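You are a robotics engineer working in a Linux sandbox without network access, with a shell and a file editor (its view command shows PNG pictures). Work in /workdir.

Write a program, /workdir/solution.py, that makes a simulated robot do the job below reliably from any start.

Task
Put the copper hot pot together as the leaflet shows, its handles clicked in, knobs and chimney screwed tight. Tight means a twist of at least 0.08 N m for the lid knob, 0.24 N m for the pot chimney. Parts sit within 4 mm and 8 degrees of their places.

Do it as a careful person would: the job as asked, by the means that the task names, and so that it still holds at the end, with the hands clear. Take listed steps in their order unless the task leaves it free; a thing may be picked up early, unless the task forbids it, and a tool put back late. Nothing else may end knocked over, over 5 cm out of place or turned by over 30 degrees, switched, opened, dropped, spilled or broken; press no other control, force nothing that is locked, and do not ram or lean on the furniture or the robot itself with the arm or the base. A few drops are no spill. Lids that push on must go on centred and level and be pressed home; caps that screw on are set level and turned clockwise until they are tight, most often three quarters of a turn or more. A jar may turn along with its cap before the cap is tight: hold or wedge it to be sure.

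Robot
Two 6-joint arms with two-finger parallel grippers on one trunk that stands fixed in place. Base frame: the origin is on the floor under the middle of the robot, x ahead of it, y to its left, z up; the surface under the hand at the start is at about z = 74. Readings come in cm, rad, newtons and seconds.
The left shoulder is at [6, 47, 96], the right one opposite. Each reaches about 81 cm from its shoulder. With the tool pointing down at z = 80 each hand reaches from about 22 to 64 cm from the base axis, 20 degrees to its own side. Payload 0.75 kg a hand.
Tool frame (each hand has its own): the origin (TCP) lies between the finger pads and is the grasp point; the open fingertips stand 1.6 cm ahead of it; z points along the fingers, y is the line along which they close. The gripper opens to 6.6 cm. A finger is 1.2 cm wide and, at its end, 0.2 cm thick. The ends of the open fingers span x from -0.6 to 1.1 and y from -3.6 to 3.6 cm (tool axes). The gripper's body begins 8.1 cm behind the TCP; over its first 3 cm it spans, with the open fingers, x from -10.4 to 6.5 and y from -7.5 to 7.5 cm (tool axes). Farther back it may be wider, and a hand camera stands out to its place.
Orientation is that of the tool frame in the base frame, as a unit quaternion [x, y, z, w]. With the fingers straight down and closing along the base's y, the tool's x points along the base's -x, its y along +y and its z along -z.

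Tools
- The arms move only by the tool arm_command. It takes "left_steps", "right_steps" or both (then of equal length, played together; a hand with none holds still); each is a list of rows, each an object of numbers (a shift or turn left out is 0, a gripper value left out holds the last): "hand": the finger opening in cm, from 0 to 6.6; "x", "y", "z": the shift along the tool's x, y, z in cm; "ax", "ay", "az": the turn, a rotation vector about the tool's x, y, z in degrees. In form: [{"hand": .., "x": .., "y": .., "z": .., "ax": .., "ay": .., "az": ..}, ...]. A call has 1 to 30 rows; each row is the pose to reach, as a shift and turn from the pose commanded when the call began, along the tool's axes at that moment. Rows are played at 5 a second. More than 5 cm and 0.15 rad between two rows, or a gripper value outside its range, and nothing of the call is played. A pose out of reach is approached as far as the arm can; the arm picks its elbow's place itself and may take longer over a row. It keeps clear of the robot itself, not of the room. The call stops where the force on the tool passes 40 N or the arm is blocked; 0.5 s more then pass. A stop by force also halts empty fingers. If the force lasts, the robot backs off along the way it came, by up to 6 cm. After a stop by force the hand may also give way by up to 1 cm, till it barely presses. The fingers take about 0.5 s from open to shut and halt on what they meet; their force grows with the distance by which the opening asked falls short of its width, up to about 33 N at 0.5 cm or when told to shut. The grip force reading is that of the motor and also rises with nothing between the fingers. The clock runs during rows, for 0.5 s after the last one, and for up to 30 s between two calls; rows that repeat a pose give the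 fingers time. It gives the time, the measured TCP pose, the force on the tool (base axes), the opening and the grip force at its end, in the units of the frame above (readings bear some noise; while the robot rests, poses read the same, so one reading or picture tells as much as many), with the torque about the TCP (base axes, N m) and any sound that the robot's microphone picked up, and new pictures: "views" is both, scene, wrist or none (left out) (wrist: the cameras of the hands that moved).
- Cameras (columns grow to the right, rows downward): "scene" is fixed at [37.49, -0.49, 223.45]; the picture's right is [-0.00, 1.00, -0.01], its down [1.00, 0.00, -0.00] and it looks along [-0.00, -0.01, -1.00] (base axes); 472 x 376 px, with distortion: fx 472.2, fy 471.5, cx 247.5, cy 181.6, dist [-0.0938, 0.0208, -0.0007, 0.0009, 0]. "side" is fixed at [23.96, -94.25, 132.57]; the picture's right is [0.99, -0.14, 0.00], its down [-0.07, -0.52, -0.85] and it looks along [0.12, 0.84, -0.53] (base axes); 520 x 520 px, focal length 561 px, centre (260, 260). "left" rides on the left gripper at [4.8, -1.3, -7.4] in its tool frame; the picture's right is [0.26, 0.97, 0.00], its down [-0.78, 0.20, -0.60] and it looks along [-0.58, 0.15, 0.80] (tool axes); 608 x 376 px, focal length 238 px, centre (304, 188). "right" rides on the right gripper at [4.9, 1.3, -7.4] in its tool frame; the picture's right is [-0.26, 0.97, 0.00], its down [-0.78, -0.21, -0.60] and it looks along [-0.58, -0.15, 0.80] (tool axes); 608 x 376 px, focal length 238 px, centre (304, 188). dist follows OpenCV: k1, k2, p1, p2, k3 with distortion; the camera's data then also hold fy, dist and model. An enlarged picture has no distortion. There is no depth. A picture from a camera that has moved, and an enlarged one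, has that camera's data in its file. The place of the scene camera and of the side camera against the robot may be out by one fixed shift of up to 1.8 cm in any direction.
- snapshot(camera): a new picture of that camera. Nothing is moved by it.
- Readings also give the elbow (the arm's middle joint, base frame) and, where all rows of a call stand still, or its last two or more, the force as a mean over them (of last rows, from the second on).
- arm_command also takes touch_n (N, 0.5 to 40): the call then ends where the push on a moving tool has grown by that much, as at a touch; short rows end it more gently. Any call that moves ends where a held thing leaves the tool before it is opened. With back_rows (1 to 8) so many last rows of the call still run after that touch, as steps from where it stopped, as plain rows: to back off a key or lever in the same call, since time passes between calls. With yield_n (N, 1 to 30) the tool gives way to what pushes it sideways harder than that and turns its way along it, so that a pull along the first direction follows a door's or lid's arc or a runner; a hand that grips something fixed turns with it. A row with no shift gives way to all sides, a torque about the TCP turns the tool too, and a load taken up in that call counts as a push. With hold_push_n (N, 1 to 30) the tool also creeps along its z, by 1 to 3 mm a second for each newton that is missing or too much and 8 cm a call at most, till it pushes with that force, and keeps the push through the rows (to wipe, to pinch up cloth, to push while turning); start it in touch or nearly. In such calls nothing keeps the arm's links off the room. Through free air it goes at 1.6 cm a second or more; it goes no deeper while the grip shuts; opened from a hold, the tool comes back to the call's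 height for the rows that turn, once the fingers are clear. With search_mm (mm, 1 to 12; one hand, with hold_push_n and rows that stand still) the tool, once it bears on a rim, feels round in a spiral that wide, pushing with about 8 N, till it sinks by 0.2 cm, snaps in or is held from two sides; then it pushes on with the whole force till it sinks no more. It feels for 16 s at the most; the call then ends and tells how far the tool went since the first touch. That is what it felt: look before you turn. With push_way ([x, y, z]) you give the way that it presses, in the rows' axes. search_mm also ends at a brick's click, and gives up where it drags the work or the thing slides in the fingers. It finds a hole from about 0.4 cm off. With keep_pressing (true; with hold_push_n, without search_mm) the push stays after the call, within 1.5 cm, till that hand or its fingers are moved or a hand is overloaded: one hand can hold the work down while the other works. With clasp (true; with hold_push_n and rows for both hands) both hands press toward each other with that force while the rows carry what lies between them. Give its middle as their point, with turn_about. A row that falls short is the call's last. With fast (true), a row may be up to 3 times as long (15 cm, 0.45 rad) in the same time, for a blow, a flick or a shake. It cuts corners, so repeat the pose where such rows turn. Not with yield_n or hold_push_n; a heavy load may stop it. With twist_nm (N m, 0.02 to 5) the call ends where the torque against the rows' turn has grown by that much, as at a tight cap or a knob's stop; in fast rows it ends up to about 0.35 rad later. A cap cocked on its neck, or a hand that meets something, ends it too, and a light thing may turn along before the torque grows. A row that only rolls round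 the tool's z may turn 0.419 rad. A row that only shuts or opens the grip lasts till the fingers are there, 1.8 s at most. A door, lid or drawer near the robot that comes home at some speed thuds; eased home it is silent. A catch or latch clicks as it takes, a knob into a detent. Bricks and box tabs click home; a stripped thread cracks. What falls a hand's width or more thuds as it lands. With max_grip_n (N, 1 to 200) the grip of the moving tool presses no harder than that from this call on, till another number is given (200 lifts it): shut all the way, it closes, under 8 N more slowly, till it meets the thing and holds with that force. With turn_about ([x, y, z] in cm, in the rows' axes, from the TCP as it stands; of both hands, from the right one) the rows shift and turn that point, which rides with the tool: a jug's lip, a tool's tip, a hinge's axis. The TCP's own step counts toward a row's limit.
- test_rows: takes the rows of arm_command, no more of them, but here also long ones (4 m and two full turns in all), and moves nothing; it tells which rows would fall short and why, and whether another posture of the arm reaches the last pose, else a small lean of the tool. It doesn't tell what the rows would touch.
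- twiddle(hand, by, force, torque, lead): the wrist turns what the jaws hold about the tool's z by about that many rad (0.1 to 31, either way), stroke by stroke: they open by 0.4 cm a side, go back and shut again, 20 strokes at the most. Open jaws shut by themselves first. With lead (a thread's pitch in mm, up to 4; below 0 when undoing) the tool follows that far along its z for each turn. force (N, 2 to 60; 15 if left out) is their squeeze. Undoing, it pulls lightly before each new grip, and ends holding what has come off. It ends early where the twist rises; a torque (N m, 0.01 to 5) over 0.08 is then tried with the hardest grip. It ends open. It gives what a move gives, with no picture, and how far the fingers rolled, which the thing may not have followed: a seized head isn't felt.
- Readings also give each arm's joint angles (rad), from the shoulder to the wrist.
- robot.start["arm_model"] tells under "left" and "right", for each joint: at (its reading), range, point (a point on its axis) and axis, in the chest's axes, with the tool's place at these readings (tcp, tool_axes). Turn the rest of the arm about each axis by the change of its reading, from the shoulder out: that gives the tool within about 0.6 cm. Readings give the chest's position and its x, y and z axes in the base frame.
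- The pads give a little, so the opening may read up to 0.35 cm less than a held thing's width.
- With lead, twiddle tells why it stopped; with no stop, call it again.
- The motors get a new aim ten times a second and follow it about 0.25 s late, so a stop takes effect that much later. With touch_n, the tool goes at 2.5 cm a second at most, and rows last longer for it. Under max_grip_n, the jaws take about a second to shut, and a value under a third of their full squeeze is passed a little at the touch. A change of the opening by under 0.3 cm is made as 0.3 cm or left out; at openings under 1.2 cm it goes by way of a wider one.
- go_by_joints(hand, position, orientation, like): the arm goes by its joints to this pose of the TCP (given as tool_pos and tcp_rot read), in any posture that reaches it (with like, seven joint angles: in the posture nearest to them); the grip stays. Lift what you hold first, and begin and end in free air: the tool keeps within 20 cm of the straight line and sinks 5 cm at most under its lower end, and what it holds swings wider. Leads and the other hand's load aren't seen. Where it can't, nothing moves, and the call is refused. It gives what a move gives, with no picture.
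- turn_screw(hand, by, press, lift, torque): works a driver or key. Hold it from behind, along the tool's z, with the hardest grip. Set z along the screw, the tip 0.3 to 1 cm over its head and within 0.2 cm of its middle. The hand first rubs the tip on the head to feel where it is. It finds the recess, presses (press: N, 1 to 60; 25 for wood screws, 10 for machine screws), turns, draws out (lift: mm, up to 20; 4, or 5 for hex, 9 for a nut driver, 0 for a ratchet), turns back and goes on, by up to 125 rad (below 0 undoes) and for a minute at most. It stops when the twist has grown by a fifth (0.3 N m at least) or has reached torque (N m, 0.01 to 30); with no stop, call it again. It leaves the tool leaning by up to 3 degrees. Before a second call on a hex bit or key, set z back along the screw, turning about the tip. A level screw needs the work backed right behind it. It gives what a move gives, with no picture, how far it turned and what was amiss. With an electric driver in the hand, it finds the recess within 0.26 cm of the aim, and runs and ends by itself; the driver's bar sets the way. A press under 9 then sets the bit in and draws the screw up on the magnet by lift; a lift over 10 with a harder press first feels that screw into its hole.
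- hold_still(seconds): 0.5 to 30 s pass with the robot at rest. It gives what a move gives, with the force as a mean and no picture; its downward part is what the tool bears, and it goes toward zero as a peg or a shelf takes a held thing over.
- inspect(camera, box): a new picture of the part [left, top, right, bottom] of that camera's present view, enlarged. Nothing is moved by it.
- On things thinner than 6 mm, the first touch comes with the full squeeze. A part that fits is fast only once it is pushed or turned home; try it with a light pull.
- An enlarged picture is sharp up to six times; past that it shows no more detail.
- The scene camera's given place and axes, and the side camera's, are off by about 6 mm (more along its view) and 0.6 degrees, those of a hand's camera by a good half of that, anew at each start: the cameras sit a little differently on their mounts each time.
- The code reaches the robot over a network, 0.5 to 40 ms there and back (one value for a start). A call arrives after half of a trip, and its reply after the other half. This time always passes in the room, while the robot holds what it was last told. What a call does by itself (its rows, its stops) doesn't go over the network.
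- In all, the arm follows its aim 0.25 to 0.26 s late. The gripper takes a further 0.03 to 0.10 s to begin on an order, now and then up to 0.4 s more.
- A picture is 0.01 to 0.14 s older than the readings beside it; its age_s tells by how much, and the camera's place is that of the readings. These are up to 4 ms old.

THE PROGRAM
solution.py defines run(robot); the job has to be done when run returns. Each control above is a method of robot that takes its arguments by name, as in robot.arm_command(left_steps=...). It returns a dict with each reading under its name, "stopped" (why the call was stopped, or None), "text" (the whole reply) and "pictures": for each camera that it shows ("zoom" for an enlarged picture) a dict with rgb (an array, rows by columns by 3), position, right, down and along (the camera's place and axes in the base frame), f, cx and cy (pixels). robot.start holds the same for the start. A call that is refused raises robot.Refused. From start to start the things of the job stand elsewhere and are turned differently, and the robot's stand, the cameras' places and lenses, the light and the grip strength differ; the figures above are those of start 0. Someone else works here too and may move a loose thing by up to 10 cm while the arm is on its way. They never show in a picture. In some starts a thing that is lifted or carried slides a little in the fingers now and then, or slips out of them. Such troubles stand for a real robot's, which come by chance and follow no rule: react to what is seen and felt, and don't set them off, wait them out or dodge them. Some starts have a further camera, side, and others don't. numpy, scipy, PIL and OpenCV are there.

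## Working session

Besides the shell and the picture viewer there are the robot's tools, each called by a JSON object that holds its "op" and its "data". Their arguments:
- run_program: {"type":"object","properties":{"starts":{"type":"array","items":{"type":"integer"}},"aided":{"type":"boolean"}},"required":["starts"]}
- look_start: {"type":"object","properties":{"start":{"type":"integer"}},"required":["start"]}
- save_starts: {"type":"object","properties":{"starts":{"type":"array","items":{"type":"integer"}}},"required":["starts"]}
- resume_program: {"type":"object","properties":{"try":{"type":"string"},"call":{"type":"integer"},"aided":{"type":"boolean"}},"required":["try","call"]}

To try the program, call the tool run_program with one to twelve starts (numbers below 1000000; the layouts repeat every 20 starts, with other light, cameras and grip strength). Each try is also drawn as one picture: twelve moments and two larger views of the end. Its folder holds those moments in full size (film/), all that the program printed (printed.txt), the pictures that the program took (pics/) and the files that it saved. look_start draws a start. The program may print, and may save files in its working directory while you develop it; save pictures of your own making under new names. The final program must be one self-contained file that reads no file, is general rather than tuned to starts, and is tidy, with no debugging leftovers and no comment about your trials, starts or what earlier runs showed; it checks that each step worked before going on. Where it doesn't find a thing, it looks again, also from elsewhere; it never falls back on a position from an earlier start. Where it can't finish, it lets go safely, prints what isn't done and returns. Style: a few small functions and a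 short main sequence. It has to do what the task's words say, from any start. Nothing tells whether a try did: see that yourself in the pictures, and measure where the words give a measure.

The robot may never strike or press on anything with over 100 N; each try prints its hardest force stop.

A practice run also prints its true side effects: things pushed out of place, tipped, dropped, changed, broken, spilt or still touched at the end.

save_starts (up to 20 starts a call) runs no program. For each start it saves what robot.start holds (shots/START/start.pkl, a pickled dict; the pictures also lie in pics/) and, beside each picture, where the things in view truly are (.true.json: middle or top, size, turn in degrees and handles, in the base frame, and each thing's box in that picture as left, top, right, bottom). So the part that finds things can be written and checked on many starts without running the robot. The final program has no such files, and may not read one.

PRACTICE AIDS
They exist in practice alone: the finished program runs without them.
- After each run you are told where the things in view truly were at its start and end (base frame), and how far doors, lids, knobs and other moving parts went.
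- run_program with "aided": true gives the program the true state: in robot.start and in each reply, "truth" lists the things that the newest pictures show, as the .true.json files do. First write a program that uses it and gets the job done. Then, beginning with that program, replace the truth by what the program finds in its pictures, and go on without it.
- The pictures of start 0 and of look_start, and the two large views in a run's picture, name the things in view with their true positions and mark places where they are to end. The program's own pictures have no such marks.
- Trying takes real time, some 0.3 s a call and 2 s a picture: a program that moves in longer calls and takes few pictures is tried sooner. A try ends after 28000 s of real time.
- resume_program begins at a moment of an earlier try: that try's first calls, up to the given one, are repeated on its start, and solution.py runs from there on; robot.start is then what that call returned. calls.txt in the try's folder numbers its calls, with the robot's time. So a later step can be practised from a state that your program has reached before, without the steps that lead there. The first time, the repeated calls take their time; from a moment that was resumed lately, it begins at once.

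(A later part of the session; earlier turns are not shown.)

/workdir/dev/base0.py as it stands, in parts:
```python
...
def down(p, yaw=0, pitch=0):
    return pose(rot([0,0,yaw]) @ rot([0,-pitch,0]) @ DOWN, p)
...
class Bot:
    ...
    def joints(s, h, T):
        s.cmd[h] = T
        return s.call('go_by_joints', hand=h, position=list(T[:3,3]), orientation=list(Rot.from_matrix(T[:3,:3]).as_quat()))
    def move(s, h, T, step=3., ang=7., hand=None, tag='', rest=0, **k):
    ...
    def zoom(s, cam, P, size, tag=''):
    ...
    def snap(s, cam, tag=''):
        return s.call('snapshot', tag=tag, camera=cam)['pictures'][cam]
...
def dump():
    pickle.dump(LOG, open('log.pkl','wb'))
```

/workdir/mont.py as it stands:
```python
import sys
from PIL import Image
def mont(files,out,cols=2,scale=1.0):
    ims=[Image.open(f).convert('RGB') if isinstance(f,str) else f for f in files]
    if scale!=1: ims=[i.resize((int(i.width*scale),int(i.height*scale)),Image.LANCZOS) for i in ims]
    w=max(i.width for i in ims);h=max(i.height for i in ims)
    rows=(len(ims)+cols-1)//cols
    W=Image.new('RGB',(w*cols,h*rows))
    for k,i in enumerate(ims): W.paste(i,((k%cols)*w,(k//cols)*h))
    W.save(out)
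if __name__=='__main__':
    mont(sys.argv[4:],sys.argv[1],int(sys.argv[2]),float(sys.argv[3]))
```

View /workdir/pics/m.png

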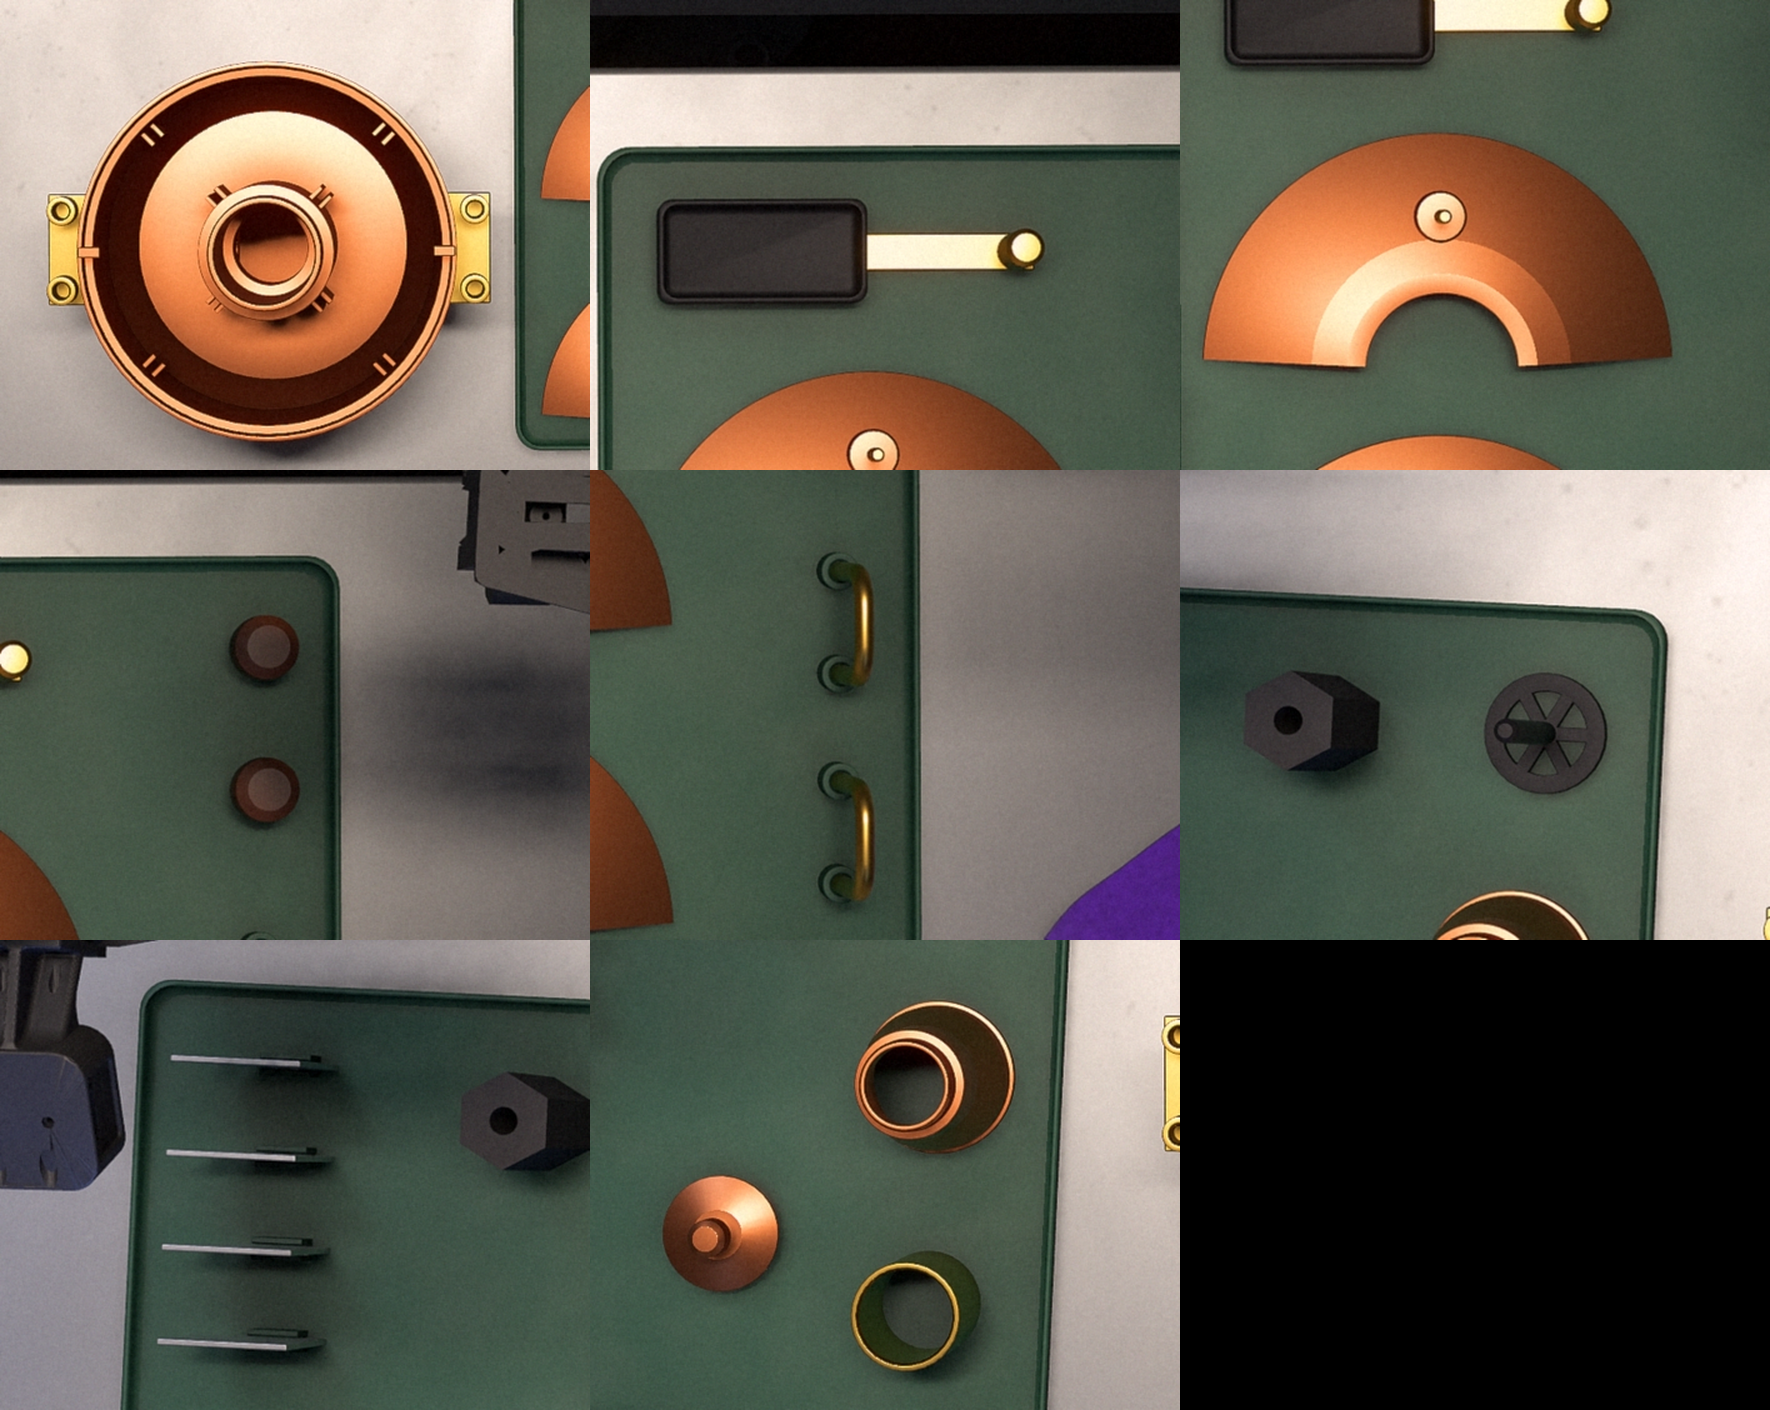

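View /workdir/pics/m2.png

```text
The path /workdir/pics/m2.png does not exist. Please provide a valid path.
```

```bash
cd /workdir/runs/003_start0; python3 ../../mont.py ../../pics/m2.png 3 1.0 pics/01[3-7]_zoom.png pics/029_zoom.png pics/030_zoom.png pics/032_zoom.png pics/034_right.png
```

```text
(no output)
```

View /workdir/pics/m2.png

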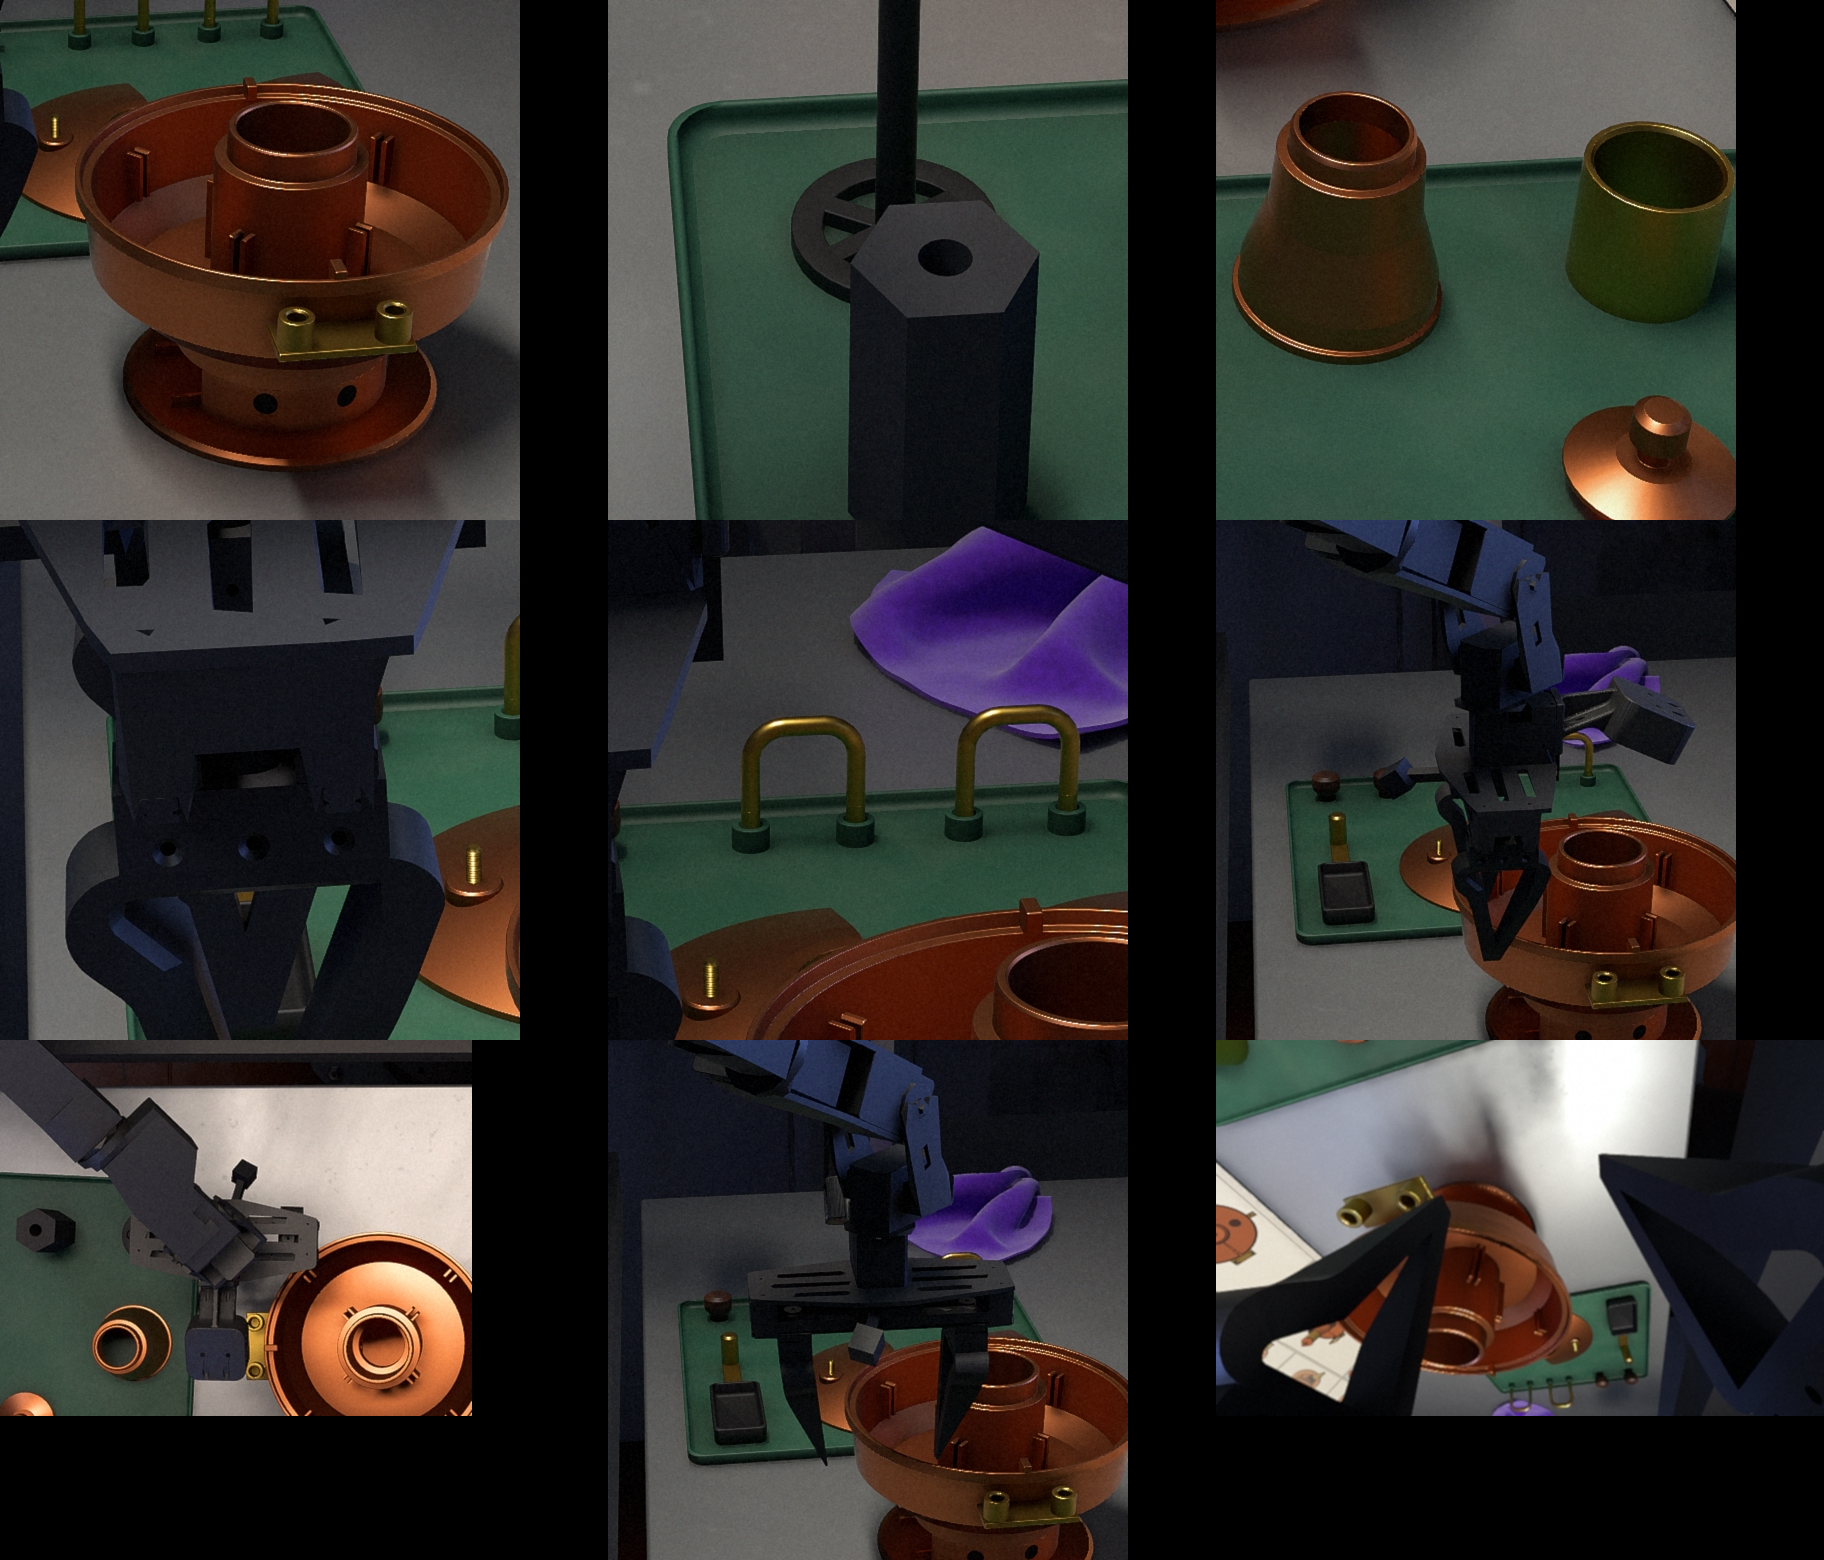

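```bash
cd /workdir; cat > dev/kin0.py <<'E'
import numpy as np, pickle
from scipy.spatial.transform import Rotation as Rot
IDX=[0,1,3,4,5,6]
class Kin:
    def __init__(s, start, h):
        m=start['arm_model'][h]
        s.at=np.array(m['at'])[IDX]; s.pt=np.array(m['point'])[IDX]+start['chest position']; s.ax=np.array(m['axis'])[IDX]
        s.ax/=np.linalg.norm(s.ax,axis=1)[:,None]
        s.T0=np.eye(4); s.T0[:3,3]=np.array(m['tcp'])+start['chest position']; s.T0[:3,:3]=Rot.from_matrix(np.array(m['tool_axes']).T).as_matrix()
    def fk(s,q,jac=False):
        T=np.eye(4); A=[];P=[]
        for a,p,d in zip(s.ax,s.pt,q-s.at):
            A.append(T[:3,:3]@a); P.append(T[:3,:3]@p+T[:3,3])
            E=np.eye(4); E[:3,:3]=Rot.from_rotvec(a*d).as_matrix(); E[:3,3]=p-E[:3,:3]@p
            T=T@E
        T=T@s.T0
        if not jac: return T
        A=np.array(A);P=np.array(P)
        return T,np.r_[np.cross(A,T[:3,3]-P).T,A.T]
    def ik(s,T,q):
        q=np.array(q,float)
        for i in range(30):
            F,J=s.fk(q,True)
            e=np.r_[T[:3,3]-F[:3,3],Rot.from_matrix(T[:3,:3]@F[:3,:3].T).as_rotvec()]
            d=np.linalg.solve(J,e); q+=d*min(1,.3/max(1e-9,abs(d).max()))
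            if abs(d).max()<1e-7:break
        return q
E
python3 - <<'E'
import sys; sys.path.insert(0,'dev')
from kin0 import *
np.set_printoptions(precision=1,suppress=True,linewidth=170)
st=pickle.load(open('shots/0/start.pkl','rb'))
L=pickle.load(open('runs/003_start0/log.pkl','rb'))
k=Kin(st,'right'); qp=None
for l in L:
    if l['name'] in('arm_command','go_by_joints'):
        r=l['reply']; q=np.array(r['right_joint angles'])[IDX]
        qc=k.ik(l['cmd']['right'],q); T,J=k.fk(q,True)
        tau=J.T@np.r_[np.array(r['right_ft_force'])/100,r['right_torque']]
        print(l['cmd']['right'][:3,3],'dq',(qc-qp)*1000 if qp is not None else '','err',(q-qc)*1000,'fk',(T[:3,3]-r['right_tool_pos'])*10,'tau',tau.round(2).tolist()); qp=qc
print([k for k in L[2]['reply']], [k for k in L[-2]['reply']],[k for k in L[-4]['reply']])
E
```

```text
[ 32.6 -13.8 101.1] dq  err [-0.2 -0.7  2.4 -0.3 -5.8  1.6] fk [ 0.4  0.2 -0. ] tau [-0.21, -1.33, -2.37, -0.01, -0.92, 0.03]
[ 25. -45. 105.] dq [-792.3 -797.5  693.6   -0.2   94.2 -788.3] err [ 7.1 21.8 -3.2 -2.1  0.   9.9] fk [-0.3  0.2 -0. ] tau [0.14, -0.13, -3.25, 0.17, -2.16, 0.05]
[ 40. -30. 100.] dq [ 359.7  645.3 -451.     0.3 -194.4  359.7] err [-5.6 -5.5 24.9 -0.4 -2.6 -4.8] fk [-0.1  0.5  0.3] tau [-0.53, 0.85, 3.75, -0.37, 2.39, -0.06]
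[ 45. -10. 100.] dq [ 295.8  631.9 -990.2    0.2  358.2  295.9] err [ -2.4  -3.4  33.   -0.5 -10.8  -1.7] fk [-0.3  0.4 -1. ] tau [-0.36, 2.51, 4.96, -0.19, 4.0, -0.01]
[ 45. -10.  95.] dq [  -0.   -24.7  212.     0.  -187.3   -0.1] err [-2.4 21.3 -1.  -0.5  9.6 -1.6] fk [-0.4  0.5 -1. ] tau [0.5, -1.77, -2.89, 0.12, -1.81, 0.0]
[ 45. -10. 100.] dq [   0.    24.7 -212.    -0.   187.3    0.1] err [-2.4 -0.4 22.  -0.5 -6.8 -1.7] fk [-0.2  0.6  0.4] tau [-0.29, 2.89, 5.18, -0.19, 4.07, -0.01]
[ 45.  -9. 100.] dq [ 13.3  53.1 -97.7   0.   44.6  13.4] err [-3.8  4.5 11.7 -0.5 -1.4 -3.1] fk [0.2 0.5 0.3] tau [-0.97, 2.58, 4.71, -0.4, 4.12, -0.01]
[ 45.  -8. 100.] dq [  13.    71.8 -135.5    0.    63.7   13. ] err [-2.8  0.7 21.3 -0.5 -5.1 -0.1] fk [-0.   0.5 -0.4] tau [-0.21, 2.35, 4.16, -0.13, 4.13, -0.02]
[ 45.  -9. 100.] dq [-13.  -71.8 135.5  -0.  -63.7 -13. ] err [ 3.2 49.5  7.7 -0.5 -1.4  6.9] fk [0.2 0.5 0.1] tau [0.08, -1.35, -4.65, -0.0, -4.92, 0.03]
[ 45. -10. 100.] dq [-13.3 -53.1  97.7  -0.  -44.6 -13.4] err [  2.6  59.6 -11.   -0.5   7.2   6.3] fk [-0.1  0.4 -0.1] tau [-0.06, -1.47, -5.41, -0.05, -5.4, 0.05]
[ 35. -20.  92.] dq [  -9.6 -504.9 1096.9    0.1 -592.1   -9.9] err [ 0.2 40.5 -7.9 -0.6 11.3  4.2] fk [-0.2  0.2 -0.4] tau [0.38, 0.35, -3.35, 0.2, -2.31, 0.02]
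[ 35. -20.  92.] dq [    0.3     0.4    -0.6    -1.3     0.1 -1570. ] err [-0.1 35.1  2.7 -1.3  2.1 10.1] fk [ 0.   0.1 -0.1] tau [-0.01, 0.18, -3.38, 0.05, -2.19, 0.02]
['stopped', 'text', 'taken', 'truth', 'pictures'] ['stopped', 'text', '3.23 times; it has an f, cx and cy of its own', 'truth', 'pictures'] ['stopped', 'text', 't', 'left_tool_pos', 'left_tcp_rot', 'left_ft_force', 'left_torque', 'left_finger_gap', 'left_finger_force', 'left_joint angles', 'left_elbow', 'right_tool_pos', 'right_tcp_rot', 'right_ft_force', 'right_torque', 'right_finger_gap', 'right_finger_force', 'right_joint angles', 'right_elbow', "right joints allow a turn about the tool's z of", 'chest position', 'chest axes', 'truth', 'pictures']
```

```bash
cd /workdir; cat dev/base0.py > solution.py; cat >> solution.py <<'E'
def run(robot):
    b = Bot(robot)
    def view(h, T, *targets):
        U=b.cmd[h].copy(); U[2,3]=max(U[2,3],97); b.move(h,U)
        U=T.copy(); U[2,3]=97; b.move(h,U); b.move(h,T,rest=3)
        b.snap(h,'full')
        for n,P,sz in targets: b.zoom(h,P,sz,n)
    try:
        b.joints('left', down([25,30,100],0))
        b.joints('right', down([28,-15,100],0))
        view('right',down([27,-8,80],0,25),('door',[39,-8,76],9),('pot',[42,-8,81],20))
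        view('right',down([28,-17,80],30,30),('door',[39,-8,76],9),('pot',[42,-8,81],20))
        view('right',down([38,-8,95],0,0),('pot',[44.5,-8,85],20),('slot',[42,-5.5,84],6),('slot',[51,-1.5,84],6),('sock',[44.5,-19.5,84],6))
        view('right',down([44.5,-8,95],0,-20),('pot',[44.5,-8,85],20),('tube',[44.5,-8,85],8))
        view('right',down([44.5,-27,90],90,10),('pot',[44.5,-8,85],20),('sock',[44.5,-19.5,84],6))
        view('right',down([24,-52,81],0,25),('div',[31.1,-52,77],8))
        view('right',down([25,-35,82],0,25),('grate',[34.2,-31,78.5],10),('coal',[33.8,-40,78],10))
        view('right',down([43,-44,83],20,20),('cap',[52.1,-42.9,76],7),('pipe',[55.6,-33.1,77],8),('chim',[44.6,-32.5,78],11))
        view('right',down([45,-44,82],90,25),('chim',[44.6,-32.5,78],11),('pipe',[55.6,-33.1,77],8))
        b.move('right',down([45,-44,100],90,25)); b.move('right',down([25,-40,100],0,0))
        view('left',down([18,16,80],0,20),('pan',[27.5,16.5,75.5],14),('post',[27.5,23.5,76],5),('stud',[36,17.5,77],5))
        view('left',down([20,34,80],0,25),('knob',[27,34.5,75.7],4))
        view('left',down([46,26,83],90,20),('handle',[42,34.5,77],8),('handle',[51,34.5,77],8))
        view('left',down([41,33,85],-90,20),('lid',[37.5,17.5,76],16),('stud',[36,17.5,77],5))
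        view('left',down([27.5,3,81],90,15),('pan',[27.5,14,75.5],9))
    finally:
        dump()
E
cat > dev/show.py <<'E'
import sys,pickle
sys.path.insert(0,'/workdir')
from PIL import Image, ImageDraw
from mont import mont
L=pickle.load(open(sys.argv[1]+'/log.pkl','rb'))
sel=sys.argv[2]
ims=[]
for i,l in enumerate(L):
    for c,p in l['reply'].get('pictures',{}).items():
        if sel=='all' or l['tag'] in sel.split(',') or str(i) in sel.split(','):
            im=Image.fromarray(p['rgb']); ImageDraw.Draw(im).text((3,3),f"{i} {l['tag']}",fill=(255,255,0)); ims.append(im)
mont(ims,'/workdir/pics/m.png',int(sys.argv[3]),float(sys.argv[4]))
E
```

```text
(no output)
```

{"op": "run_program", "data": {"starts": [0], "aided": true}}

```text
start 0: the program ran to its end; ended at 92 s after 89 calls; force stops 0; side effects: none; picture: runs/004_start0/film.png
truly, at the start (base frame, cm): copper hot pot middle [44.5, -8.0, 81.2], turned -90.0 degrees; ash pan middle [27.5, 16.5, 76.0], turned -180.0 degrees; fire grate middle [34.2, -31.0, 78.5], turned -93.0 degrees; charcoal stick middle [33.8, -40.0, 78.1], turned -93.0 degrees; broth divider middle [31.1, -52.0, 76.9], turned -93.0 degrees; broth divider middle [35.1, -52.2, 76.9], turned -93.0 degrees; broth divider middle [39.1, -52.4, 76.9], turned -93.0 degrees; broth divider middle [43.1, -52.6, 76.9], turned -93.0 degrees; half lid middle [37.5, 17.5, 75.9], turned -90.0 degrees; half lid middle [50.3, 17.5, 75.9], turned -90.0 degrees; draught pipe middle [55.6, -33.1, 76.9], turned -93.0 degrees; damper cap middle [52.1, -42.9, 76.1], turned -93.0 degrees; loop handle middle [42.0, 34.5, 77.3], turned -90.0 degrees; loop handle middle [51.0, 34.5, 77.3], turned -90.0 degrees; lid knob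 middle [27.0, 34.5, 75.7], turned -90.0 degrees; lid knob middle [33.0, 34.5, 75.7], turned -90.0 degrees
truly, at the end (base frame, cm): copper hot pot middle [44.5, -8.0, 81.2], turned -90.0 degrees; ash pan middle [27.5, 16.5, 76.0], turned -180.0 degrees; fire grate middle [34.2, -31.0, 78.5], turned -93.0 degrees; charcoal stick middle [33.8, -40.0, 78.1], turned -93.0 degrees; broth divider middle [31.1, -52.0, 76.9], turned -93.0 degrees; broth divider middle [35.1, -52.2, 76.9], turned -93.0 degrees; broth divider middle [39.1, -52.4, 76.9], turned -93.0 degrees; broth divider middle [43.1, -52.6, 76.9], turned -93.0 degrees; half lid middle [37.5, 17.5, 75.9], turned -90.0 degrees; half lid middle [50.3, 17.5, 75.9], turned -90.0 degrees; draught pipe middle [55.6, -33.1, 76.9], turned -93.0 degrees; damper cap middle [52.1, -42.9, 76.1], turned -93.0 degrees; loop handle middle [42.0, 34.5, 77.3], turned -90.0 degrees; loop handle middle [51.0, 34.5, 77.3], turned -90.0 degrees; lid knob middle [27.0, 34.5, 75.7], turned -90.0 degrees; lid knob middle [33.0, 34.5, 75.7], turned -90.0 degrees
```

```bash
cd /workdir; python3 dev/show.py runs/004_start0 door,pot,slot,sock,tube 3 1; cp pics/m.png pics/m2.png; python3 dev/show.py runs/004_start0 div,grate,coal,cap,pipe,chim,pan,post,stud,knob,handle,lid 3 1
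```

```text
(no output)
```

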